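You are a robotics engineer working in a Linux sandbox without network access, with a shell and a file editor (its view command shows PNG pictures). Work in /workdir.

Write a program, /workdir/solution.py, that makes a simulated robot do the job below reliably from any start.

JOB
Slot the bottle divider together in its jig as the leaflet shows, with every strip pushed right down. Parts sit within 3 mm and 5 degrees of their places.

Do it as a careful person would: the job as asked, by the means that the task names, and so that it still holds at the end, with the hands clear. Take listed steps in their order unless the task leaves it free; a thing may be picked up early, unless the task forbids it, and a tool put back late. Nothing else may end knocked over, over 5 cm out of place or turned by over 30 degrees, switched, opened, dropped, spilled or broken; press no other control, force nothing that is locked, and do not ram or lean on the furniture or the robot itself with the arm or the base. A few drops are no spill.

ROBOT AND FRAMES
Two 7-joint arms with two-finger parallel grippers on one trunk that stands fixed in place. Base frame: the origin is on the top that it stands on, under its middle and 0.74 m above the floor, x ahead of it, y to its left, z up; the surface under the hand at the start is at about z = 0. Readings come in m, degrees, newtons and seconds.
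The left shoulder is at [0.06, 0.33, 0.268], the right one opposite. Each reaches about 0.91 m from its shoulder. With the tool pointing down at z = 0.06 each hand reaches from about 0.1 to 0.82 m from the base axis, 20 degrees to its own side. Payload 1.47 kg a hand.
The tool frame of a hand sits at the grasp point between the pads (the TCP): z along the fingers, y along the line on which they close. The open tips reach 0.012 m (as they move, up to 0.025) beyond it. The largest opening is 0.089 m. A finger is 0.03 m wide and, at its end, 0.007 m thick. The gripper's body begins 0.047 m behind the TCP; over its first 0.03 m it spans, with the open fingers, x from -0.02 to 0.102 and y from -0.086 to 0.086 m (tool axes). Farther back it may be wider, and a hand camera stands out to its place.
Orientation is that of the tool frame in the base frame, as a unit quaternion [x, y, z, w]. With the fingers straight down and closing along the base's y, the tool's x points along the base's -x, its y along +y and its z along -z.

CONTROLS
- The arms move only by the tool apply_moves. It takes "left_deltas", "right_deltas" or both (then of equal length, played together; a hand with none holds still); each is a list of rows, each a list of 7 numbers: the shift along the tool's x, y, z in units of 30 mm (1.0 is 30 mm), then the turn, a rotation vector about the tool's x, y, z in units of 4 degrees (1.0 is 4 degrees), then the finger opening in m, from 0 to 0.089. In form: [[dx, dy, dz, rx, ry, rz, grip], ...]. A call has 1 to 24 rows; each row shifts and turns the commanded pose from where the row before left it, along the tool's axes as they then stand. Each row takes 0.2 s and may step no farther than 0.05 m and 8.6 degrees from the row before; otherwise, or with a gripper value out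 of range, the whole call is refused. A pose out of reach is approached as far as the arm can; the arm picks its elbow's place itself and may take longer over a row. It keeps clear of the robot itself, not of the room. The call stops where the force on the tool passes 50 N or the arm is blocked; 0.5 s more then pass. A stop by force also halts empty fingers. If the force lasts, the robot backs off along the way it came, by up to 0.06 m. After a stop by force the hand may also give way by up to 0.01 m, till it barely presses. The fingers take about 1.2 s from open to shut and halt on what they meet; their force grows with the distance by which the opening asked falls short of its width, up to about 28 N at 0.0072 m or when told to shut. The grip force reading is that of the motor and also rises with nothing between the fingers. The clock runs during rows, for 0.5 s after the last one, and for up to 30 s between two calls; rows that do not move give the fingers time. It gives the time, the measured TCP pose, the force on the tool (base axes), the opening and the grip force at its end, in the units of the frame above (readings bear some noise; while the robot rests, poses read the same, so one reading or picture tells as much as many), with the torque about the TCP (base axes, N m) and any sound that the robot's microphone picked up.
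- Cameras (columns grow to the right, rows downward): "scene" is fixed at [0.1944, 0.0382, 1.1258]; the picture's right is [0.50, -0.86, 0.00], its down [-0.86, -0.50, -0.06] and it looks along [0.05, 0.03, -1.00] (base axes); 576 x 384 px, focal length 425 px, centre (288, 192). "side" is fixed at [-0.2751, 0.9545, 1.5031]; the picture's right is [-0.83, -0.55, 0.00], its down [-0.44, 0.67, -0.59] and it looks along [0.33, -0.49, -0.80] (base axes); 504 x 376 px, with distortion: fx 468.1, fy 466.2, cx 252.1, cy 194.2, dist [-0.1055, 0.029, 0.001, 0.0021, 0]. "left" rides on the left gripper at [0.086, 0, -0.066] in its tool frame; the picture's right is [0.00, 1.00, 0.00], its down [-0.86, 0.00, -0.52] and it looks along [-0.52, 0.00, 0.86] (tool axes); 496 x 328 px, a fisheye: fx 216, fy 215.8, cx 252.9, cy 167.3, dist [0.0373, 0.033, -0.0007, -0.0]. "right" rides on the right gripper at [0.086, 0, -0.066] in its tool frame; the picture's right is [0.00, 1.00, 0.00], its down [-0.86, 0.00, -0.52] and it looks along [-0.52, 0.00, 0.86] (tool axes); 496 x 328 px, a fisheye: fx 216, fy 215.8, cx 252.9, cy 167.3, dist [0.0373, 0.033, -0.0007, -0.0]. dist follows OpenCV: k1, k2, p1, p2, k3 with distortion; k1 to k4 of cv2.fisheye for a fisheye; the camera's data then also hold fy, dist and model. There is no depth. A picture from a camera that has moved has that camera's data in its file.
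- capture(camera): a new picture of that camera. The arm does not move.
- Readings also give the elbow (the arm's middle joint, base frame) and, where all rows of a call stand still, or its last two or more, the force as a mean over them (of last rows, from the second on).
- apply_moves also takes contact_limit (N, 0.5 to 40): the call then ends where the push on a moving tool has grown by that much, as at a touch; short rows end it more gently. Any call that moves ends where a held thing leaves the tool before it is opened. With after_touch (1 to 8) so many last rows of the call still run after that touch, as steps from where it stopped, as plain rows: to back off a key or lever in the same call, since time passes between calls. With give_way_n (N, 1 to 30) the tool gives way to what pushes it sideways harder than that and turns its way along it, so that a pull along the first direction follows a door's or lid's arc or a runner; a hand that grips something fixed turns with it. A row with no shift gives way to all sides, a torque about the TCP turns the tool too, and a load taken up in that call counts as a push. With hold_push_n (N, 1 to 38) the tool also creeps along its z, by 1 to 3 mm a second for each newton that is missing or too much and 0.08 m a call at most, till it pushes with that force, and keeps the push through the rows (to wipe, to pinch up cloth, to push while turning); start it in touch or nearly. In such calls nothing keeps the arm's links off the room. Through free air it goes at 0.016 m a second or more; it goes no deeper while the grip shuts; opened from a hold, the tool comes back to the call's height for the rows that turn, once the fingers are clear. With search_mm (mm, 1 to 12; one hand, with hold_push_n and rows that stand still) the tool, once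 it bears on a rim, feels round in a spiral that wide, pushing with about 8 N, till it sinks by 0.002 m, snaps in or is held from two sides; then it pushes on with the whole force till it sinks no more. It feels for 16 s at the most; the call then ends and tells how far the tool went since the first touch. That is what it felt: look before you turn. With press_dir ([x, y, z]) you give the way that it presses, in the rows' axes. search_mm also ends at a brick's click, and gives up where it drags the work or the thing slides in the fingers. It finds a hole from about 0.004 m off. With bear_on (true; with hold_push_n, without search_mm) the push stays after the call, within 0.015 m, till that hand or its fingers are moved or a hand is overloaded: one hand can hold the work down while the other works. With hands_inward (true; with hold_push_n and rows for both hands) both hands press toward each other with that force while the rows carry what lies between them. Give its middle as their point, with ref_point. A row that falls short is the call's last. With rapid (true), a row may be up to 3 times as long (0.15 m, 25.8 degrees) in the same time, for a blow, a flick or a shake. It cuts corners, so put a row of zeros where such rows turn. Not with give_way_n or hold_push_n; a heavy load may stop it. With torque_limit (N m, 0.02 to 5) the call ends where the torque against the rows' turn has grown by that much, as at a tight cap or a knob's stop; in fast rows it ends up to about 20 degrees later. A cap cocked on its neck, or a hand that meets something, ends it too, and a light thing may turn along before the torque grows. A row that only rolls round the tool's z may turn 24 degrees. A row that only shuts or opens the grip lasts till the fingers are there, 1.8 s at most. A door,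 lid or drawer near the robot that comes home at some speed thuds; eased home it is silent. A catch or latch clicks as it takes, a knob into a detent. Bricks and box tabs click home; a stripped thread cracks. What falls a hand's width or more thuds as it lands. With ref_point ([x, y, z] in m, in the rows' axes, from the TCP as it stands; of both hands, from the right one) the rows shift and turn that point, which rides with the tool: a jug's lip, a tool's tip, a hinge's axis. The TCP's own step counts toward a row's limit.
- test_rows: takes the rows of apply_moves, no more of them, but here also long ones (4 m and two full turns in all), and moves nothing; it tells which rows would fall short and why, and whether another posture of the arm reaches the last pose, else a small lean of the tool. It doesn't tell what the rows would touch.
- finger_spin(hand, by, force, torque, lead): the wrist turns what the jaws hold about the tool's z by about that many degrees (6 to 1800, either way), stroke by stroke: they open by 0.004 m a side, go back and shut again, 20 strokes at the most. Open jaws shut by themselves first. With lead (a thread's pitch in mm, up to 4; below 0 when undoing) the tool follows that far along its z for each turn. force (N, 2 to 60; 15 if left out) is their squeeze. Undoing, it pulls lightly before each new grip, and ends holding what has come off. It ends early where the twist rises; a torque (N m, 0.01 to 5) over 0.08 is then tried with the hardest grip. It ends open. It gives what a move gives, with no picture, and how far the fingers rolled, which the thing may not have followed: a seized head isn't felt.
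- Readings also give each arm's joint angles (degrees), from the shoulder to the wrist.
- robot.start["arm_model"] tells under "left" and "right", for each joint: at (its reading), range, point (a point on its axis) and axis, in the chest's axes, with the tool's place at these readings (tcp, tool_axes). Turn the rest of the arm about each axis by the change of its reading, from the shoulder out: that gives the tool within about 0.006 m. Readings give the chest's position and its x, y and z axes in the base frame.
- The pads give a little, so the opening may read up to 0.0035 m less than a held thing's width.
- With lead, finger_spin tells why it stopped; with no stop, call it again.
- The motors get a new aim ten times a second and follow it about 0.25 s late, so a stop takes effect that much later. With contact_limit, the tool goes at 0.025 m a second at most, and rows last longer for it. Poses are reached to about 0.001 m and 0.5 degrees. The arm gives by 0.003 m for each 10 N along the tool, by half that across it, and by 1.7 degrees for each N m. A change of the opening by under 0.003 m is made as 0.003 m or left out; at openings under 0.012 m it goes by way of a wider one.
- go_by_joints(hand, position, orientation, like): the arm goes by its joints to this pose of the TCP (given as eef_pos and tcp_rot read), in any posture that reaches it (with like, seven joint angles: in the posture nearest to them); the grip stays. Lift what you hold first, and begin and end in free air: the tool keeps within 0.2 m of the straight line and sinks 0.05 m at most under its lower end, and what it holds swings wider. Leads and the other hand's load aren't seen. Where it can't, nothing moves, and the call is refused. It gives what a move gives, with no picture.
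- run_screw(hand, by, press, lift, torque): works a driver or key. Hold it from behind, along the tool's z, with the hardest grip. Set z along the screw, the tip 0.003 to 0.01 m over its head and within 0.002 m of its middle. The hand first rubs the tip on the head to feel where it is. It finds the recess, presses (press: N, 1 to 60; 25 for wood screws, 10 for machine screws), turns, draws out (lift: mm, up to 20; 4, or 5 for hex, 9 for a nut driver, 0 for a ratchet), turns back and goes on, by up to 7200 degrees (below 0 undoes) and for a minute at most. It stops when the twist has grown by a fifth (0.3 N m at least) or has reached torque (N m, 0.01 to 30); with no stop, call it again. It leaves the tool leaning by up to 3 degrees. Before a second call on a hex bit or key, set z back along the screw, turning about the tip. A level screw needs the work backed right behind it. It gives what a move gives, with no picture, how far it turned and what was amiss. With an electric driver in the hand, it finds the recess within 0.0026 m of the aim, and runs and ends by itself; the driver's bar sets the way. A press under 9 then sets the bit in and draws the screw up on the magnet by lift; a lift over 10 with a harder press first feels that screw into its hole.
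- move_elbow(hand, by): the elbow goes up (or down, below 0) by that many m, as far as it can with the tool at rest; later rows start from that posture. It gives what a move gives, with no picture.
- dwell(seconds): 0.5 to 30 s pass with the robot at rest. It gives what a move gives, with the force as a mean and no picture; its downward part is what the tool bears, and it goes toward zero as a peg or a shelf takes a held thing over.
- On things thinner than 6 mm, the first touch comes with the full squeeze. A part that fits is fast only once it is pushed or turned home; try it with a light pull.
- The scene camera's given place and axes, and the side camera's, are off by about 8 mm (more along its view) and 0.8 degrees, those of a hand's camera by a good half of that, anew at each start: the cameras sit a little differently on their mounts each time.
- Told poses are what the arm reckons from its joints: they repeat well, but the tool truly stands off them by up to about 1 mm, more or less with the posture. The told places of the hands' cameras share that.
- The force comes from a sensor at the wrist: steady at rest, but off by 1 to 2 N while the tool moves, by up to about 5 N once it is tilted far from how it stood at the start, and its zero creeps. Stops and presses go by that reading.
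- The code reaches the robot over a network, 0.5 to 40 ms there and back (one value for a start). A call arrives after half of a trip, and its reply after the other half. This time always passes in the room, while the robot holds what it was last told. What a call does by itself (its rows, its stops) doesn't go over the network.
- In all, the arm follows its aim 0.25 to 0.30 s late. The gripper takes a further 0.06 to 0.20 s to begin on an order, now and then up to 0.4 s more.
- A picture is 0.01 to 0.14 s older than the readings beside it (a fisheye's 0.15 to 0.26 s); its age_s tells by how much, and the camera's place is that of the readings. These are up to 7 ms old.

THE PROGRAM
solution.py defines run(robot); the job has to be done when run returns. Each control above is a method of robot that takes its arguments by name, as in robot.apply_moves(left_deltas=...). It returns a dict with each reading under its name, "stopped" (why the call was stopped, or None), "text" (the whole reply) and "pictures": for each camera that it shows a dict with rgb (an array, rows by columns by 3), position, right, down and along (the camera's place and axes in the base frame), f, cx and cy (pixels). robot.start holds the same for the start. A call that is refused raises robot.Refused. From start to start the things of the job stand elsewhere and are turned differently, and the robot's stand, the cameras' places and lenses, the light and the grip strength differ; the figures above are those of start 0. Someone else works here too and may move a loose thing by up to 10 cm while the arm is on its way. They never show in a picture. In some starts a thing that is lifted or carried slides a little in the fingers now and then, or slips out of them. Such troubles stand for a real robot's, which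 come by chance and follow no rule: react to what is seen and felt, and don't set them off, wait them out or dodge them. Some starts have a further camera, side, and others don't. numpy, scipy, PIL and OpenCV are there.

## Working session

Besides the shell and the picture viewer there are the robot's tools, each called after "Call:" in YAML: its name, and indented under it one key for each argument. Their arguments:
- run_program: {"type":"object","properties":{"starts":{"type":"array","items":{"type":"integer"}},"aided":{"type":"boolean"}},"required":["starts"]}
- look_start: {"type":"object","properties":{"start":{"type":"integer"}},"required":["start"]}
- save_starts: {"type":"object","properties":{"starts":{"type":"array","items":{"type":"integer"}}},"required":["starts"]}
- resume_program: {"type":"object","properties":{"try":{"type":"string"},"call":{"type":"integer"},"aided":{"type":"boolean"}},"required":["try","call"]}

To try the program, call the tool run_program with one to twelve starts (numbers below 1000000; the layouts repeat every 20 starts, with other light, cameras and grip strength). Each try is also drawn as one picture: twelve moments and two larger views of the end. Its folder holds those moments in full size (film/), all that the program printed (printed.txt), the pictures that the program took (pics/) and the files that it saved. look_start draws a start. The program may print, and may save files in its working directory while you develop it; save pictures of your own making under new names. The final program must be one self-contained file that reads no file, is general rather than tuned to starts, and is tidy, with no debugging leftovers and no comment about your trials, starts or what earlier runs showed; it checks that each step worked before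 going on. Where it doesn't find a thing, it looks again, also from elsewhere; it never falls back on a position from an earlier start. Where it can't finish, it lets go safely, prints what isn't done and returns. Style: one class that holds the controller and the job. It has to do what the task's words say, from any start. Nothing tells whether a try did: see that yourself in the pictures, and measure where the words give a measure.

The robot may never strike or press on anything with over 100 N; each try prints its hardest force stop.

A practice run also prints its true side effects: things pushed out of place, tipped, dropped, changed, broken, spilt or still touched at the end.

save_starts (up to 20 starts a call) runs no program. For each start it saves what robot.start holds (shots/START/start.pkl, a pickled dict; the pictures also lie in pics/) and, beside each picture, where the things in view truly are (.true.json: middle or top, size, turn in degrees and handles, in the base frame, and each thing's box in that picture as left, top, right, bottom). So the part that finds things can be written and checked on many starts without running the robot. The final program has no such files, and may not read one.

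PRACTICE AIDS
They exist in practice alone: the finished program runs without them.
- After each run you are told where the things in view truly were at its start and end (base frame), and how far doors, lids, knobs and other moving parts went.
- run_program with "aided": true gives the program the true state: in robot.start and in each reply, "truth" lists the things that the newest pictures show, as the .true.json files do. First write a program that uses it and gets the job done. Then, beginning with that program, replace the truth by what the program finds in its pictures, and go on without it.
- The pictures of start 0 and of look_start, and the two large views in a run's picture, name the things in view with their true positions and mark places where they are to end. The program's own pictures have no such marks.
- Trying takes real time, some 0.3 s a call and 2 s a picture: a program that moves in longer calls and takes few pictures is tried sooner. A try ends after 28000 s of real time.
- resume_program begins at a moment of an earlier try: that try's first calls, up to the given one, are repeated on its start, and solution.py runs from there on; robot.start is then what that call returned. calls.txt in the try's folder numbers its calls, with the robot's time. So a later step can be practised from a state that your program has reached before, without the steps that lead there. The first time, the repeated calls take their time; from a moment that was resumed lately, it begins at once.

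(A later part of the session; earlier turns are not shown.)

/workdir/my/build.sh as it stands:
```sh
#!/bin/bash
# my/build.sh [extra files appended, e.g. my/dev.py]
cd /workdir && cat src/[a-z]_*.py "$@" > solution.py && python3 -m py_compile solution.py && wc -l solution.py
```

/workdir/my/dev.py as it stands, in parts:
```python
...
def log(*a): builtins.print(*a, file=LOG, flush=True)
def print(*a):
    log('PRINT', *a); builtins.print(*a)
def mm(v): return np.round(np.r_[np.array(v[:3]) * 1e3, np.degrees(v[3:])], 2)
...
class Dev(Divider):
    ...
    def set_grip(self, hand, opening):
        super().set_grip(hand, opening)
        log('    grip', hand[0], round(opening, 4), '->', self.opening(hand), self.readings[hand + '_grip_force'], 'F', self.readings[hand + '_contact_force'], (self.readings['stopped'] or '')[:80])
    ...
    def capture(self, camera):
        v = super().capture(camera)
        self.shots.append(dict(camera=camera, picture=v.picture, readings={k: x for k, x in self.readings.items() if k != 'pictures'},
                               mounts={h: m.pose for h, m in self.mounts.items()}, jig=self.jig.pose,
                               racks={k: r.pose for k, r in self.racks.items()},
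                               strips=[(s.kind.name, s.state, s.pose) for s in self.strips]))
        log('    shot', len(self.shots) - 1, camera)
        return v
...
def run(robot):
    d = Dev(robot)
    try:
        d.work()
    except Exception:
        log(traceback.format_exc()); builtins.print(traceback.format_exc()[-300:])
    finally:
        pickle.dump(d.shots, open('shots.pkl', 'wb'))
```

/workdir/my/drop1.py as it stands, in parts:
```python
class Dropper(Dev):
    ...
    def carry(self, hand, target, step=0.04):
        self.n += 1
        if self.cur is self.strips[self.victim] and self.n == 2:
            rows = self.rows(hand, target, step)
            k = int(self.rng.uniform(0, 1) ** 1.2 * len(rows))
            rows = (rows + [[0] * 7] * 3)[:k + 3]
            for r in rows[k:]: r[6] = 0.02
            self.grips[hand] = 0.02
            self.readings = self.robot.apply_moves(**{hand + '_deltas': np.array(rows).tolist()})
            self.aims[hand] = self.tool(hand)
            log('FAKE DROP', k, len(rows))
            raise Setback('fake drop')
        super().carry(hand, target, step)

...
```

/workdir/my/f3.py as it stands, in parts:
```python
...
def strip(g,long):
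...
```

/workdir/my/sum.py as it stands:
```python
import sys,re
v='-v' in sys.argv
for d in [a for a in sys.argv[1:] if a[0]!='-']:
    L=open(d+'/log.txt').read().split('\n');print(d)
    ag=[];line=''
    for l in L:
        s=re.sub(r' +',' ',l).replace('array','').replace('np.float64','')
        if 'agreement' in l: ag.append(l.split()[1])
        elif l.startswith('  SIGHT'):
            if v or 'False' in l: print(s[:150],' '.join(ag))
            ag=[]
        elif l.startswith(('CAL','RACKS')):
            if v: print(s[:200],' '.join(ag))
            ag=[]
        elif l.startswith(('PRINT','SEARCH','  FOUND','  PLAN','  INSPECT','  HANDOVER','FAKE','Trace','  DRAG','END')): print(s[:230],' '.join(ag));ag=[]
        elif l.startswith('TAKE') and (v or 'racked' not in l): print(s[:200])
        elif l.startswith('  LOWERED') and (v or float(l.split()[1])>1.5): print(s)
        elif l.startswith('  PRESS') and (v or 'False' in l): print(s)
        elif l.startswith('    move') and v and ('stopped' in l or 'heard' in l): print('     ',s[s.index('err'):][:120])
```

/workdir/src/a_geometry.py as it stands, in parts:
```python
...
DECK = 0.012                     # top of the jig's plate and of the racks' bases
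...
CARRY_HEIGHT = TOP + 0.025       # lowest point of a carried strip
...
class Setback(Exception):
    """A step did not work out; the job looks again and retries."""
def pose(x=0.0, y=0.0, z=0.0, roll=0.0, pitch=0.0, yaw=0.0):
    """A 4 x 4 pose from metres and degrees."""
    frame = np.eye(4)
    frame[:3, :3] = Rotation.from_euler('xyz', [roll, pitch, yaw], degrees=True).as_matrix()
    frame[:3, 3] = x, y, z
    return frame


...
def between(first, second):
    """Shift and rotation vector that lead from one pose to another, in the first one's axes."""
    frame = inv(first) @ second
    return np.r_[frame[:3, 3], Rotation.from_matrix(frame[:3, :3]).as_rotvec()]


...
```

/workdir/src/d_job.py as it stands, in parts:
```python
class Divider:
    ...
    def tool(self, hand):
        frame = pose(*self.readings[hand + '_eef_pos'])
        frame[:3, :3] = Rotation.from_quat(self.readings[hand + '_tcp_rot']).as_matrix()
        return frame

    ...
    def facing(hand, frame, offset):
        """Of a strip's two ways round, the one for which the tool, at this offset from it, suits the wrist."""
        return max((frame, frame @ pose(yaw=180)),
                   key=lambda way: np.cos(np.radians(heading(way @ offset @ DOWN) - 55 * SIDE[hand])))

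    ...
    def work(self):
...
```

Call:
run_program:
  starts: [9,10,22,24,28,29]
  aided: true

```text
start 9: the program ran to its end; ended at 547 s after 308 calls; force stops 0; side effects: none; picture: runs/013_start9/film.png
truly, at the start (base frame, m): long divider strip middle [0.375, 0.359, 0.047], turned 0.0 degrees; long divider strip middle [0.375, 0.322, 0.047], turned 0.0 degrees; long divider strip middle [0.375, 0.285, 0.047], turned 0.0 degrees; long divider strip middle [0.375, 0.248, 0.047], turned 0.0 degrees; long divider strip middle [0.375, 0.211, 0.047], turned 0.0 degrees; short divider strip middle [0.335, -0.267, 0.047], turned 0.0 degrees; short divider strip middle [0.335, -0.303, 0.047], turned 0.0 degrees; short divider strip middle [0.335, -0.339, 0.047], turned 0.0 degrees; short divider strip middle [0.335, -0.375, 0.047], turned 0.0 degrees; short divider strip middle [0.335, -0.411, 0.047], turned 0.0 degrees; short divider strip middle [0.335, -0.447, 0.047], turned 0.0 degrees; short divider strip middle [0.335, -0.483, 0.047], turned 0.0 degrees; leaflet middle [0.61, -0.122, 0.133], turned -84.0 degrees
truly, at the end (base frame, m): long divider strip middle [0.24, -0.029, 0.047], turned 90.0 degrees; long divider strip middle [0.285, -0.029, 0.047], turned 90.0 degrees; long divider strip middle [0.33, -0.029, 0.047], turned 90.0 degrees; long divider strip middle [0.375, -0.029, 0.047], turned 90.0 degrees; long divider strip middle [0.42, -0.029, 0.047], turned 90.0 degrees; short divider strip middle [0.33, -0.164, 0.047], turned 0.0 degrees; short divider strip middle [0.33, -0.12, 0.047], turned 0.0 degrees; short divider strip middle [0.33, -0.074, 0.047], turned 0.0 degrees; short divider strip middle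 [0.33, -0.03, 0.047], turned 0.0 degrees; short divider strip middle [0.331, 0.015, 0.047], turned 0.0 degrees; short divider strip middle [0.33, 0.06, 0.047], turned 0.0 degrees; short divider strip middle [0.331, 0.106, 0.047], turned 0.0 degrees; leaflet middle [0.61, -0.122, 0.133], turned -84.0 degrees
Setback with a long strip: stopped in row 3 (left hand): the held thing left the tool.

start 10: the program ran to its end; ended at 594 s after 337 calls; force stops 0; side effects: none; picture: runs/013_start10/film.png
truly, at the start (base frame, m): long divider strip middle [0.375, 0.359, 0.047], turned 0.0 degrees; long divider strip middle [0.375, 0.322, 0.047], turned 0.0 degrees; long divider strip middle [0.375, 0.285, 0.047], turned 0.0 degrees; long divider strip middle [0.375, 0.248, 0.047], turned 0.0 degrees; long divider strip middle [0.375, 0.211, 0.047], turned 0.0 degrees; short divider strip middle [0.335, -0.267, 0.047], turned 0.0 degrees; short divider strip middle [0.335, -0.303, 0.047], turned 0.0 degrees; short divider strip middle [0.335, -0.339, 0.047], turned 0.0 degrees; short divider strip middle [0.335, -0.375, 0.047], turned 0.0 degrees; short divider strip middle [0.335, -0.411, 0.047], turned 0.0 degrees; short divider strip middle [0.335, -0.447, 0.047], turned 0.0 degrees; short divider strip middle [0.335, -0.483, 0.047], turned 0.0 degrees; leaflet middle [0.633, -0.047, 0.133], turned -82.0 degrees
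truly, at the end (base frame, m): long divider strip middle [0.24, -0.03, 0.047], turned 90.0 degrees; long divider strip middle [0.285, -0.03, 0.047], turned 90.0 degrees; long divider strip middle [0.33, -0.03, 0.047], turned 90.0 degrees; long divider strip middle [0.375, -0.03, 0.047], turned 90.0 degrees; long divider strip middle [0.42, -0.03, 0.047], turned 90.0 degrees; short divider strip middle [0.33, -0.165, 0.047], turned 0.0 degrees; short divider strip middle [0.33, -0.12, 0.047], turned 0.0 degrees; short divider strip middle [0.33, -0.075, 0.047], turned 0.0 degrees; short divider strip middle [0.33, -0.03, 0.047], turned 0.0 degrees; short divider strip middle [0.33, 0.015, 0.047], turned 0.0 degrees; short divider strip middle [0.33, 0.06, 0.047], turned 0.0 degrees; short divider strip middle [0.329, 0.105, 0.047], turned 0.0 degrees
Setback with a long strip: stopped in row 12 (left hand): the held thing left the tool.
Setback with a short strip: stopped in row 3 (right hand): the held thing left the tool.

start 22: the program ran to its end; ended at 617 s after 348 calls; force stops 0; side effects: none; picture: runs/013_start22/film.png
truly, at the start (base frame, m): long divider strip middle [0.375, 0.309, 0.047], turned 0.0 degrees; long divider strip middle [0.375, 0.272, 0.047], turned 0.0 degrees; long divider strip middle [0.375, 0.235, 0.047], turned 0.0 degrees; long divider strip middle [0.375, 0.198, 0.047], turned 0.0 degrees; long divider strip middle [0.375, 0.161, 0.047], turned 0.0 degrees; short divider strip middle [0.335, -0.317, 0.047], turned 0.0 degrees; short divider strip middle [0.335, -0.353, 0.047], turned 0.0 degrees; short divider strip middle [0.335, -0.389, 0.047], turned 0.0 degrees; short divider strip middle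 [0.335, -0.425, 0.047], turned 0.0 degrees; short divider strip middle [0.335, -0.461, 0.047], turned 0.0 degrees; short divider strip middle [0.335, -0.497, 0.047], turned 0.0 degrees; short divider strip middle [0.335, -0.533, 0.047], turned 0.0 degrees; leaflet middle [0.614, -0.188, 0.133], turned -93.0 degrees
truly, at the end (base frame, m): long divider strip middle [0.24, -0.08, 0.047], turned 90.0 degrees; long divider strip middle [0.285, -0.079, 0.047], turned 90.0 degrees; long divider strip middle [0.33, -0.079, 0.047], turned 90.0 degrees; long divider strip middle [0.375, -0.079, 0.047], turned 90.0 degrees; long divider strip middle [0.42, -0.079, 0.047], turned 90.0 degrees; short divider strip middle [0.33, -0.215, 0.047], turned 0.0 degrees; short divider strip middle [0.33, -0.169, 0.047], turned 0.0 degrees; short divider strip middle [0.33, -0.124, 0.047], turned 0.0 degrees; short divider strip middle [0.33, -0.079, 0.047], turned 0.0 degrees; short divider strip middle [0.33, -0.035, 0.047], turned 0.0 degrees; short divider strip middle [0.33, 0.01, 0.047], turned 0.0 degrees; short divider strip middle [0.331, 0.055, 0.047], turned 0.0 degrees; leaflet middle [0.614, -0.188, 0.133], turned -93.0 degrees
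Setback with a short strip: the strip did not go in.
Setback with a short strip: stopped in row 3 (right hand): the held thing left the tool.

start 24: the program ran to its end; ended at 512 s after 293 calls; force stops 0; side effects: none; picture: runs/013_start24/film.png
truly, at the start (base frame, m): long divider strip middle [0.375, 0.359, 0.047], turned 0.0 degrees; long divider strip middle [0.375, 0.322, 0.047], turned 0.0 degrees; long divider strip middle [0.375, 0.285, 0.047], turned 0.0 degrees; long divider strip middle [0.375, 0.248, 0.047], turned 0.0 degrees; long divider strip middle [0.375, 0.211, 0.047], turned 0.0 degrees; short divider strip middle [0.335, -0.267, 0.047], turned 0.0 degrees; short divider strip middle [0.335, -0.303, 0.047], turned 0.0 degrees; short divider strip middle [0.335, -0.339, 0.047], turned 0.0 degrees; short divider strip middle [0.335, -0.375, 0.047], turned 0.0 degrees; short divider strip middle [0.335, -0.411, 0.047], turned 0.0 degrees; short divider strip middle [0.335, -0.447, 0.047], turned 0.0 degrees; short divider strip middle [0.335, -0.483, 0.047], turned 0.0 degrees; leaflet middle [0.626, -0.039, 0.133], turned -100.0 degrees
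truly, at the end (base frame, m): long divider strip middle [0.24, -0.03, 0.047], turned 90.0 degrees; long divider strip middle [0.285, -0.03, 0.047], turned 90.0 degrees; long divider strip middle [0.33, -0.03, 0.047], turned 90.0 degrees; long divider strip middle [0.375, -0.03, 0.047], turned 90.0 degrees; long divider strip middle [0.42, -0.03, 0.047], turned 90.0 degrees; short divider strip middle [0.33, -0.165, 0.047], turned 0.0 degrees; short divider strip middle [0.331, -0.12, 0.047], turned 0.0 degrees; short divider strip middle [0.33, -0.075, 0.047], turned 0.0 degrees; short divider strip middle [0.331, -0.03, 0.047], turned 0.0 degrees; short divider strip middle [0.33, 0.015, 0.047], turned 0.0 degrees; short divider strip middle [0.33, 0.06, 0.047], turned 0.0 degrees; short divider strip middle [0.33, 0.105, 0.047], turned 0.0 degrees

start 28: the program ran to its end; ended at 514 s after 292 calls; force stops 0; side effects: none; picture: runs/013_start28/film.png
truly, at the start (base frame, m): long divider strip middle [0.375, 0.359, 0.047], turned 0.0 degrees; long divider strip middle [0.375, 0.322, 0.047], turned 0.0 degrees; long divider strip middle [0.375, 0.285, 0.047], turned 0.0 degrees; long divider strip middle [0.375, 0.248, 0.047], turned 0.0 degrees; long divider strip middle [0.375, 0.211, 0.047], turned 0.0 degrees; short divider strip middle [0.335, -0.267, 0.047], turned 0.0 degrees; short divider strip middle [0.335, -0.303, 0.047], turned 0.0 degrees; short divider strip middle [0.335, -0.339, 0.047], turned 0.0 degrees; short divider strip middle [0.335, -0.375, 0.047], turned 0.0 degrees; short divider strip middle [0.335, -0.411, 0.047], turned 0.0 degrees; short divider strip middle [0.335, -0.447, 0.047], turned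 0.0 degrees; short divider strip middle [0.335, -0.483, 0.047], turned 0.0 degrees; leaflet middle [0.636, -0.165, 0.133], turned -92.0 degrees
truly, at the end (base frame, m): long divider strip middle [0.24, -0.03, 0.047], turned 90.0 degrees; long divider strip middle [0.285, -0.03, 0.047], turned 90.0 degrees; long divider strip middle [0.33, -0.03, 0.047], turned 90.0 degrees; long divider strip middle [0.375, -0.029, 0.047], turned 90.0 degrees; long divider strip middle [0.42, -0.029, 0.047], turned 90.0 degrees; short divider strip middle [0.33, -0.165, 0.047], turned 0.0 degrees; short divider strip middle [0.33, -0.12, 0.047], turned 0.0 degrees; short divider strip middle [0.33, -0.075, 0.047], turned 0.0 degrees; short divider strip middle [0.33, -0.03, 0.047], turned 0.0 degrees; short divider strip middle [0.331, 0.015, 0.047], turned 0.0 degrees; short divider strip middle [0.331, 0.061, 0.047], turned 0.0 degrees; short divider strip middle [0.331, 0.105, 0.047], turned 0.0 degrees; leaflet middle [0.636, -0.165, 0.133], turned -92.0 degrees

start 29: the program ran to its end; ended at 576 s after 325 calls; force stops 0; side effects: none; picture: runs/013_start29/film.png
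truly, at the start (base frame, m): long divider strip middle [0.375, 0.359, 0.047], turned 0.0 degrees; long divider strip middle [0.375, 0.322, 0.047], turned 0.0 degrees; long divider strip middle [0.375, 0.285, 0.047], turned 0.0 degrees; long divider strip middle [0.375, 0.248, 0.047], turned 0.0 degrees; long divider strip middle [0.375, 0.211, 0.047], turned 0.0 degrees; short divider strip middle [0.335, -0.267, 0.047], turned 0.0 degrees; short divider strip middle [0.335, -0.303, 0.047], turned 0.0 degrees; short divider strip middle [0.335, -0.339, 0.047], turned 0.0 degrees; short divider strip middle [0.335, -0.375, 0.047], turned 0.0 degrees; short divider strip middle [0.335, -0.411, 0.047], turned 0.0 degrees; short divider strip middle [0.335, -0.447, 0.047], turned 0.0 degrees; short divider strip middle [0.335, -0.483, 0.047], turned 0.0 degrees; leaflet middle [0.61, -0.122, 0.133], turned -84.0 degrees
truly, at the end (base frame, m): long divider strip middle [0.24, -0.03, 0.047], turned 90.0 degrees; long divider strip middle [0.285, -0.03, 0.047], turned 90.0 degrees; long divider strip middle [0.33, -0.03, 0.047], turned 90.0 degrees; long divider strip middle [0.375, -0.03, 0.047], turned 90.0 degrees; long divider strip middle [0.42, -0.03, 0.047], turned 90.0 degrees; short divider strip middle [0.33, -0.165, 0.047], turned 0.0 degrees; short divider strip middle [0.33, -0.12, 0.047], turned 0.0 degrees; short divider strip middle [0.33, -0.074, 0.047], turned 0.0 degrees; short divider strip middle [0.33, -0.03, 0.047], turned 0.0 degrees; short divider strip middle [0.33, 0.015, 0.047], turned 0.0 degrees; short divider strip middle [0.33, 0.06, 0.047], turned 0.0 degrees; short divider strip middle [0.331, 0.105, 0.047], turned 0.0 degrees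; leaflet middle [0.61, -0.122, 0.133], turned -84.0 degrees
Setback with a long strip: stopped in row 3 (left hand): the held thing left the tool.
Setback with a long strip: stopped in row 3 (left hand): the held thing left the tool.
```

```bash
cd /workdir; python3 my/sum.py runs/013_start{9,10,22,24,28,29} | cut -c1-260
```

```text
runs/013_start9
PRINT Setback with a long strip: stopped in row 3 (left hand): the held thing left the tool. 
SEARCH from [375.43 323.1 143.2 0. -0.11 0. ] 
 FOUND [375.78 322.51 47.37 0.2 0.03 179.97] truth (([376., 322., 47.]), 0.0, 0) 17 0.71 0.82 0.75 0.82
 LOWERED 4.6
 LOWERED 2.5
 LOWERED 5.1
runs/013_start10
PRINT Setback with a long strip: stopped in row 12 (left hand): the held thing left the tool. 
SEARCH from [419.4 -31.23 142.44 -0.24 -0.13 90. ] 
 FOUND [420.72 -3.01 67.61 1.98 -6.6 83.35] truth (([421., -2., 66.]), 83.0, 7) 17 0.76 0.85 0.76 0.84
TAKE left long 0 loose [420.72 -3.01 67.61 1.98 -6.6 83.35] truth (([421., -2., 66.]), 83.0, 7)
 PLAN (([423.8 , 16.4 , 93.61, 1.98, -6.6 , 83.35]), 'in strip', ([ 22.5 , 0. , 23.59, -180. , 0. , -180. ]), 0.02, 0.003, (0.18)) 0.1 
 INSPECT [ 21.92 0. 24.16 180. 0.06 180. ] -> [ 21.02 0. 25.91 180. 0.01 180. ] pose [351.18 -30.88 188.47 0. 0.22 0.23] truth (([351., -31., 189.]), 0.0, 0) 0.82 0.83 0.90 0.81 0.80 0.90
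 LOWERED 11.2
 LOWERED 13.8
 LOWERED 14.3
 LOWERED 14.4
 LOWERED 14.2
PRINT Setback with a short strip: stopped in row 3 (right hand): the held thing left the tool. 
SEARCH from [ 335.54 -339.61 142.42 0.23 -0.33 -0. ] 
 FOUND [ 335.61 -340.06 46.98 0.01 -0. -0.03] truth (([ 335., -339., 47.]), 0.0, 0) 16 0.68 0.84 0.69 0.83
runs/013_start22
 LOWERED 38.2
 INSPECT [ 23.05 0. 22.97 180. -0.12 180. ] -> [ 22.4 0. 29.94 180. 4.46 180. ] pose [351.58 -80.6 183.43 0.35 -4.8 -0.6 ] truth (([352., -80., 182.]), -1.0, 5) 0.69 0.73 0.90 0.77 0.70 0.90
 LOWERED 38.8
PRINT Setback with a short strip: the strip did not go in. 
SEARCH from [ 329.35 -214.65 76.8 -0. 0. -0.08] 
 FOUND [ 326.9 -214.11 73.73 0.43 -4.95 0.29] truth (([ 328., -214., 74.]), 0.0, 5) 14 0.70 0.89 0.77 0.89
TAKE right short 5 loose [ 326.9 -214.11 73.73 0.43 -4.95 0.29] truth (([ 328., -214., 74.]), 0.0, 5)
 PLAN (([ 345.9 , -214.31, 115.11, 0.43, -4.95, 0.29]), 'in strip', ([ 22.5 , 0. , 39.59, -180. , 0. , -180. ]), 0.02, 0.003, (0.98)) 0.5 
 INSPECT [ 22.47 0. 39.81 180. -0.21 180. ] -> [ 22.14 0. 38.79 180. -0.01 180. ] pose [349.67 -79.43 190.93 0.12 -0.44 -0.23] truth (([350., -79., 190.]), 0.0, 0) 0.72 0.73 0.90 0.75 0.65 0.90
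PRINT Setback with a short strip: stopped in row 3 (right hand): the held thing left the tool. 
SEARCH from [ 334.89 -496.24 142.75 0.23 0.11 0.34] 
 FOUND [ 350.79 -496.74 47.77 0.03 -0.1 -0.07] truth (([ 352., -497., 47.]), 0.0, 0) 14 0.69 0.87 0.72 0.87
 LOWERED 5.3
runs/013_start24
 LOWERED 13.1
 LOWERED 13.9
 LOWERED 14.0
 LOWERED 6.4
 LOWERED 13.7
 LOWERED 4.6
runs/013_start28
 LOWERED 12.9
 LOWERED 5.3
 LOWERED 13.9
 LOWERED 13.9
 LOWERED 12.8
 LOWERED 4.7
 LOWERED 4.2
runs/013_start29
PRINT Setback with a long strip: stopped in row 3 (left hand): the held thing left the tool. 
SEARCH from [375.13 248.51 144.54 -0.46 -0.12 0. ] 
 FOUND [377.23 248.22 46.77 0.12 0.07 179.87] truth (([377., 248., 47.]), 0.0, 0) 16 0.71 0.83 0.74 0.84
PRINT Setback with a long strip: stopped in row 3 (left hand): the held thing left the tool. 
SEARCH from [374.71 322.37 142.17 -0.34 -0.23 -0.23] 
 FOUND [374.56 322.59 47.3 0.24 0.1 179.93] truth (([375., 322., 47.]), 0.0, 0) 16 0.69 0.80 0.73 0.81
 LOWERED 2.1
```

```bash
cd /workdir && grep -n -B12 -A3 "LOWERED 38" runs/013_start22/log.txt | cut -c1-200 | sed 's/  */ /g; s/stopped in row.*/STOP/'; grep "CAL\|RACKS" runs/013_start{22,24,28,10}/log.txt | sed 's/  */ /g; s/array//g' | cut -c1-200; grep -B7 "LOWERED 1" runs/013_start24/log.txt | cut -c1-200 | sed 's/  */ /g; s/stopped in row.*/STOP/' | head -30
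```

```text
247- move r [ 356.9 -317.11 125.08 0.17 0.01 -0.02] err [-0.5 -0.09 0.12 0.06 -0.24 -0.25] F [0.2, -0.1, -0.1] T [0.02, 0.02, 0.0] op 0.0196 t 253.8 
248- move r [ 356.89 -316.94 70.08 0.17 0.01 -0.02] err [ 0.51 0.54 0.02 0.06 -0.12 -0.25] F [0.2, 0.1, -0.1] T [0.0, 0.02, 0.0] op 0.0196 t 257.1 6 
249- grip r 0 -> 0.0032 24.3 F [0.0, -0.8, 0.0] 
250- move r [ 356.89 -316.94 165.26 0.17 0.01 -0.02] err [ 0.11 -0.46 0.44 -0.06 -0.01 -0.02] F [0.4, -0.3, -0.4] T [0.04, 0.04, 0.01] op 0.0029 t 260.2 
251- HOLD [ 23.05 0. 22.97 180. -0.12 180. ]
252- move r [ 352.36 -214.68 165.02 -0. -0.12 -0.08] err [ 0.44 0.78 -0.02 -0.23 0.12 -0.19] F [0.1, -0.1, -0.1] T [0.03, -0.01, 0.0] op 0.0029 t 261.5 
253- move r [ 352.36 -214.68 164.02 -0. -0.12 -0.08] err [ 0.24 0.18 -0.22 -0.12 0.12 -0.2 ] F [0.1, -0.2, 0.0] T [0.04, 0.0, 0.0] op 0.0029 t 262.3 
254- move r [ 352.36 -214.68 158.02 -0. -0.12 -0.08] err [ 0.64 -0.52 0.58 -0.23 0.12 0.26] F [0.1, -0.2, 0.0] T [0.03, -0.01, 0.0] op 0.0029 t 263.0 
255- move r [ 352.36 -214.68 152.02 -0. -0.12 -0.08] err [-0.36 0.58 0.38 0.34 0.01 -0.2 ] F [0.0, -0.1, 0.0] T [0.03, -0.03, 0.01] op 0.0029 t 263.8 
256- move r [ 352.36 -214.68 66.02 -0. -0.12 -0.08] err [ 0.14 0.58 43.48 0.34 0.01 -0.2 ] F [-0.2, -0.2, 0.7] T [0.01, 0.0, 0.0] op 0.0029 t 266.9 6 STOP
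257- move r [ 352.54 -213.93 66.02 -0. -0.12 -0.08] err [-0.04 -0.07 42.68 0.34 0.01 -0.2 ] F [0.2, 0.1, -0.1] T [-0.01, 0.02, 0.0] op 0.0029 t 268.0 8 STOP
258- move r [ 352.49 -214.02 66.02 -0. -0.12 -0.08] err [ 0.01 -0.28 42.18 0.23 -0.22 0.03] F [0.1, 0.0, 0.0] T [0.01, -0.01, 0.01] op 0.0029 t 269.1 10 STOP
259: LOWERED 38.2
260- move r [ 352.36 -214.68 165.02 -0. -0.12 -0.08] err [-0.56 -0.12 0.28 -0.23 -0.22 0.38] F [-0.3, -0.3, 0.0] T [0.04, -0.05, 0.0] op 0.0029 t 270.5 
261- move r [372.55 -79.71 213.02 -0. -0.12 -0.08] err [ 1.25 -1.39 0.48 -0.34 -0.22 0.49] F [0.0, -0.2, -0.1] T [0.03, -0.01, 0.0] op 0.0029 t 272.6 
262- move l [309.82 120.38 260. -35. 0. -0.08] err [ 1.08 -0.28 0.6 0.28 0.34 0.41] F [0.2, 0.1, 0.1] T [0.0, 0.02, 0.0] op 0.02 t 274.6 
--
268- agreement 0.70 297 [439.26 -81.16 190.71 0.59 -4.83 -0.65]
269- agreement 0.90 335 [351.59 -79.97 183.44 0.71 -4.8 -0.71]
270- move l [330.05 280.35 260. -0. 0. -0.08] err [ 1.35 -0.15 -0.2 0.34 -0. 0.15] F [-0.1, -0.1, 0.2] T [0.03, -0.02, 0.0] op 0.02 t 276.7 
271- INSPECT [ 23.05 0. 22.97 180. -0.12 180. ] -> [ 22.4 0. 29.94 180. 4.46 180. ] pose [351.58 -80.6 183.43 0.35 -4.8 -0.6 ] truth (array([352., -80., 182.]), -1.0, 5)
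272- move r [ 354.01 -214.68 170.1 -0. 4.46 -0.08] err [-0.11 -1.22 -0.5 -0.12 -0.1 0.26] F [0.3, 0.2, 0.0] T [-0.04, 0.03, 0.01] op 0.0029 t 278.1 
273- move r [ 354.01 -214.68 169.1 -0. 4.46 -0.08] err [ 0.09 0.08 -0.3 -0.24 -0.1 0.25] F [0.1, 0.1, -0.2] T [-0.01, 0.0, 0.0] op 0.0029 t 279.7 
274- move r [ 354.01 -214.68 163.1 -0. 4.46 -0.08] err [-0.81 -1.12 0.1 -0.24 -0.1 0.25] F [0.1, -0.1, 0.0] T [0.02, 0.0, 0.0] op 0.0029 t 280.4 
275- move r [ 354.01 -214.68 157.1 -0. 4.46 -0.08] err [ 0.09 0.68 -0.1 0.36 -0.1 -0.3 ] F [0.3, 0.0, 0.0] T [0.0, 0.03, 0.0] op 0.0029 t 281.2 
276- move r [ 354.01 -214.68 71.1 -0. 4.46 -0.08] err [ 0.69 0.78 45. -0.1 -0.1 -0.31] F [0.0, -0.4, -0.3] T [0.01, -0.01, 0.01] op 0.0029 t 284.3 6 STOP
277- move r [ 354.91 -213.67 71.1 -0. 4.46 -0.08] err [-0.11 -0.33 44.3 -0.1 -0.1 -0.43] F [-0.1, -0.3, 0.2] T [0.0, 0.01, 0.0] op 0.0029 t 285.4 8 STOP
278- move r [ 354.77 -214.1 71.1 -0. 4.46 -0.08] err [-0.27 0.3 43.5 -0.1 -0.1 -0.43] F [-0.1, 0.0, 0.0] T [0.01, 0.0, 0.0] op 0.0029 t 286.4 10 STOP
279- move r [ 354.42 -213.71 71.1 -0. 4.46 -0.08] err [ 0.18 -0.19 42.8 -0.1 -0.1 -0.43] F [-0.2, -0.4, 0.5] T [0.0, 0.02, 0.0] op 0.0029 t 287.6 12 STOP
280: LOWERED 38.8
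281- grip r 0.02 -> 0.02 0.1 F [0.2, 0.1, 0.1] 
282- move r [ 354.09 -214.3 173.89 -0.17 4.41 0.07] err [-0.19 -0.2 0.11 -0.39 -0.17 -0.17] F [-0.2, 0.0, 0.3] T [-0.01, -0.04, 0.0] op 0.02 t 290.6 
283-PRINT Setback with a short strip: the strip did not go in.
runs/013_start22/log.txt:CAL jig [329.54 -79.65 0. -0. 0. -0.08] [([ 1.68, -1.25, 4.64, -0.02, -0.18, -0.24]), ([ 0.33, -1.03, 1.48, -0.15, 0.64, 0.19])] 31.014681816101074
runs/013_start22/log.txt:RACKS {'long': (([ 44.93, 315.06, 0. , 0. , -0. , 0. ]), 'left'), 'short': (([ 5.25, -345.37, 0. , 0. , -0. , -0.04]), 'right')} 22.85479164123535
runs/013_start24/log.txt:CAL jig [330.21 -30.6 -0. -0. 0. 0.03] [([-1.15, 2.6 , -9.24, 0.09, 0.14, -0.05]), ([-0.9 , -0.84, -0.45, 0.4 , -0.32, -0.15])] 26.884617567062378
runs/013_start24/log.txt:RACKS {'long': (([ 45.01, 314.79, 0. , 0. , -0. , -0.01]), 'left'), 'short': (([ 5.21, -345.18, 0. , 0. , -0. , -0.03]), 'right')} 28.69203805923462
runs/013_start28/log.txt:CAL jig [329.16 -30.07 0. 0. 0. -0.03] [([ 0.94, -0.6 , -0.04, -0.45, -0.17, 0.01]), ([-1.84, 2.28, 2.78, -0.42, -0.04, -0.13])] 25.65389108657837
runs/013_start28/log.txt:RACKS {'long': (([ 44.76, 315. , 0. , -0. , -0. , -0. ]), 'left'), 'short': (([ 5.26, -345.07, 0. , -0. , -0. , -0.04]), 'right')} 29.344018936157227
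runs/013_start10/log.txt:CAL jig [330.37 -30.73 -0. -0. 0. -0.02] [([-1.17, 3.22, 0.32, 0.13, 0.37, -0.17]), ([-1.31, -0.42, 4.02, -0.29, -0.02, -0.01])] 30.550844430923462
runs/013_start10/log.txt:RACKS {'long': (([ 45.06, 315. , 0. , 0. , -0. , 0. ]), 'left'), 'short': (([ 5.16, -345.41, 0. , 0. , -0. , -0.03]), 'right')} 26.566149950027466
 move l [420.21 -30.02 165.17 0. -0.12 90.03] err [-0.31 -0.78 0.73 0.08 0.2 0.12] F [0.1, 0.0, -0.1] T [0.0, 0.02, 0.0] op 0.0028 t 70.9 
 move l [420.21 -30.02 132.17 0. -0.12 90.03] err [-0.11 -0.68 1.73 0.08 0.36 0.12] F [0.3, 0.1, 0.1] T [-0.03, 0.03, -0.01] op 0.0028 t 71.6 
 move l [420.21 -30.02 126.17 0. -0.12 90.03] err [-0.11 0.72 -1.77 -0. -0.37 -0.37] F [0.1, 0.0, -0.2] T [0.01, 0.02, 0.0] op 0.0028 t 72.4 
 move l [420.21 -30.02 120.17 0. -0.12 90.03] err [ 0.39 -0.58 0.93 0.08 0.2 0.12] F [0.1, 0.2, -0.1] T [-0.04, 0.01, 0.01] op 0.0028 t 73.1 
 move l [420.21 -30.02 66.17 0. -0.12 90.03] err [-0.01 -0.08 29.43 0.08 0.2 0.12] F [0.1, 0.1, -0.2] T [-0.02, 0.06, 0.03] op 0.0032 t 75.3 6 STOP
 move l [420.2 -30.12 66.17 0. -0.12 90.03] err [ 0.8 1.12 17.43 -0.16 0.44 -0.13] F [-1.3, 3.0, 1.9] T [-0.15, 0.11, 0.01] op 0.0028 t 77.0 8 STOP
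 move l [421.24 -28.66 66.17 0. -0.12 90.03] err [-0.44 -0.34 17.13 -0.08 0.36 -0.13] F [-0.7, 2.6, 1.5] T [-0.08, 0.12, 0.03] op 0.0028 t 78.2 10 STOP
 LOWERED 13.1
--
 move l [375.21 -30.51 164.88 0. 0.11 90.03] err [-0.21 -0.69 0.32 -0.08 -0.03 0.2 ] F [0.2, 0.1, -0.3] T [0.0, 0.04, 0.0] op 0.0028 t 108.9 
 move l [375.21 -30.51 131.88 0. 0.11 90.03] err [-0.01 -0.69 0.82 -0. 0.05 0.36] F [0.5, 0.0, -0.3] T [0.02, 0.07, 0.01] op 0.0028 t 109.6 
 move l [375.21 -30.51 125.88 0. 0.11 90.03] err [-0.01 0.51 -0.58 -0.08 -0.03 -0.13] F [0.4, 0.2, 0.0] T [-0.03, 0.06, 0.01] op 0.0028 t 110.4 
 move l [375.21 -30.51 119.88 0. 0.11 90.03] err [ 0.29 -0.19 0.12 -0.08 -0.03 -0.13] F [0.4, -0.1, -0.4] T [0.02, 0.07, 0.01] op 0.0028 t 111.1 
 move l [375.21 -30.51 65.88 0. 0.11 90.03] err [-0.01 0.81 25.22 0.16 0.21 -0.29] F [0.5, 0.3, -0.3] T [-0.02, 0.08, 0.0] op 0.0028 t 113.5 6 STOP
 move l [375.2 -29.46 65.88 0. 0.11 90.03] err [ 0.8 -0.04 18.42 0.24 0.45 -0.29] F [-0.5, 1.8, 1.1] T [-0.14, 0.05, -0.01] op 0.0028 t 114.9 8 STOP
 move l [376.24 -29.51 65.88 0. 0.11 90.03] err [-0.34 0.01 17.92 0.16 0.37 -0.29] F [-1.0, 1.2, 0.8] T [-0.04, 0.07, 0.04] op 0.0028 t 116.0 10 STOP
 LOWERED 13.9
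--
 move l [330.21 -29.94 165.18 0. 0. 90.03] err [-0.01 -0.96 -0.08 -0.16 -0. 0.12] F [0.4, 0.3, 0.0] T [-0.04, 0.07, 0.0] op 0.0028 t 146.4 
 move l [330.21 -29.94 132.18 0. 0. 90.03] err [-0.31 -0.56 0.32 0. 0.16 0.12] F [0.1, 0.0, 0.0] T [0.0, 0.02, 0.02] op 0.0028 t 147.1 
 move l [330.21 -29.94 126.18 0. 0. 90.03] err [-0.01 0.74 -0.18 0.08 0.08 0.12] F [0.4, 0.1, 0.1] T [-0.01, 0.07, 0.0] op 0.0028 t 147.8 
 move l [330.21 -29.94 120.18 0. 0. 90.03] err [ 0.19 -0.56 0.42 0. -0.16 -0.05] F [0.4, 0.0, 0.0] T [0.01, 0.07, 0.01] op 0.0028 t 148.6 
 move l [330.21 -29.94 66.18 0. 0. 90.03] err [ 0.59 0.44 22.22 0. -0. -0.13] F [0.2, 0.1, -0.2] T [-0.01, 0.03, 0.01] op 0.0028 t 151.2 6 STOP
 move l [330.98 -29.37 66.18 0. 0. 90.03] err [-0.08 0.57 18.02 -0.08 0.08 -0.13] F [-0.4, 1.9, 1.2] T [-0.14, 0.05, -0.03] op 0.0028 t 152.4 8 STOP
 move l [330.88 -28.63 66.18 0. 0. 90.03] err [ 0.02 -0.27 18.02 -0.16 -0. -0.13] F [-0.2, 2.1, 1.1] T [-0.12, 0.08, -0.01] op 0.0028 t 153.5 10 STOP
 LOWERED 14.0
--
 move l [240.21 -30.03 165.03 0. 0.1 90.03] err [-1.01 -0.77 1.27 -0. 0.22 0.2 ] F [0.4, 0.1, 0.0] T [-0.01, 0.06, 0.01] op 0.0028 t 224.8 
 move l [240.21 -30.03 132.03 0. 0.1 90.03] err [-0.91 0.33 0.27 0.08 0.3 0.2 ] F [0.2, 0.2, -0.1] T [-0.02, 0.03, 0.01] op 0.0028 t 225.7 
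 move l [240.21 -30.03 126.03 0. 0.1 90.03] err [ 0.49 -0.07 0.17 0. -0.27 -0.13] F [0.2, 0.1, -0.1] T [-0.01, 0.03, 0.01] op 0.0028 t 226.4 
```

```bash
cd /workdir && cat > my/drop2.py <<'E'


class Dropper(Dev):
    """lets go of strips on the way, to exercise the recovery"""
    chance = 0.45
    def take(self, hand, strip, luck):
        self.fresh = strip.state == 'racked' and not getattr(strip, 'dropped', False)
        self.cur = strip
        return super().take(hand, strip, luck)
    def insert(self, hand, strip, hold):
        if self.fresh and self.rng.uniform() < self.chance:
            strip.dropped = True
            target = pose(z=CARRY_HEIGHT - DECK) @ self.facing(hand, strip.place, inv(hold)) @ inv(hold)
            rows = self.rows(hand, between(self.aims[hand], target), 0.04)
            k = int(self.rng.uniform(0, 1) * len(rows))
            n = len(rows)
            rows = (rows + [[0] * 7 for _ in range(3)])[:k + 3]
            for r in rows[k:]: r[6] = 0.012
            self.readings = self.robot.apply_moves(**{hand + '_deltas': np.array(rows).tolist()})
            self.aims[hand] = self.tool(hand)
            self.set_grip(hand, 0)
            log('FAKE DROP', strip.kind.name, k, n, 'call', self.robot.count)
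            raise Setback('fake drop')
        super().insert(hand, strip, hold)

class Counter:
    def __init__(self, robot): self.robot, self.count, self.start, self.Refused = robot, 0, robot.start, robot.Refused
    def __getattr__(self, name):
        def call(**k):
            self.count += 1
            return getattr(self.robot, name)(**k)
        return call

def run(robot):
    d = Dropper(Counter(robot))
    d.rng = np.random.default_rng(int(robot.start['pictures']['left']['rgb'].sum()))
    quiet[0] = True
    try:
        d.work()
        log('END ok')
    except Exception as e:
        log(traceback.format_exc()); builtins.print(traceback.format_exc()[-200:]); log('END', repr(e))
    finally:
        pickle.dump(d.shots, open('shots.pkl', 'wb'))
E
python3 - <<'E'
s=open('/workdir/my/dev.py').read()
s=s.replace("""def print(*a):
    log('PRINT', *a); builtins.print(*a)""","""quiet = [False]
def print(*a):
    log('PRINT', *a)
    if not quiet[0]: builtins.print(*a)""")
open('/workdir/my/dev.py','w').write(s)
E
my/build.sh my/dev.py my/drop2.py
```

```text
1349 solution.py
```

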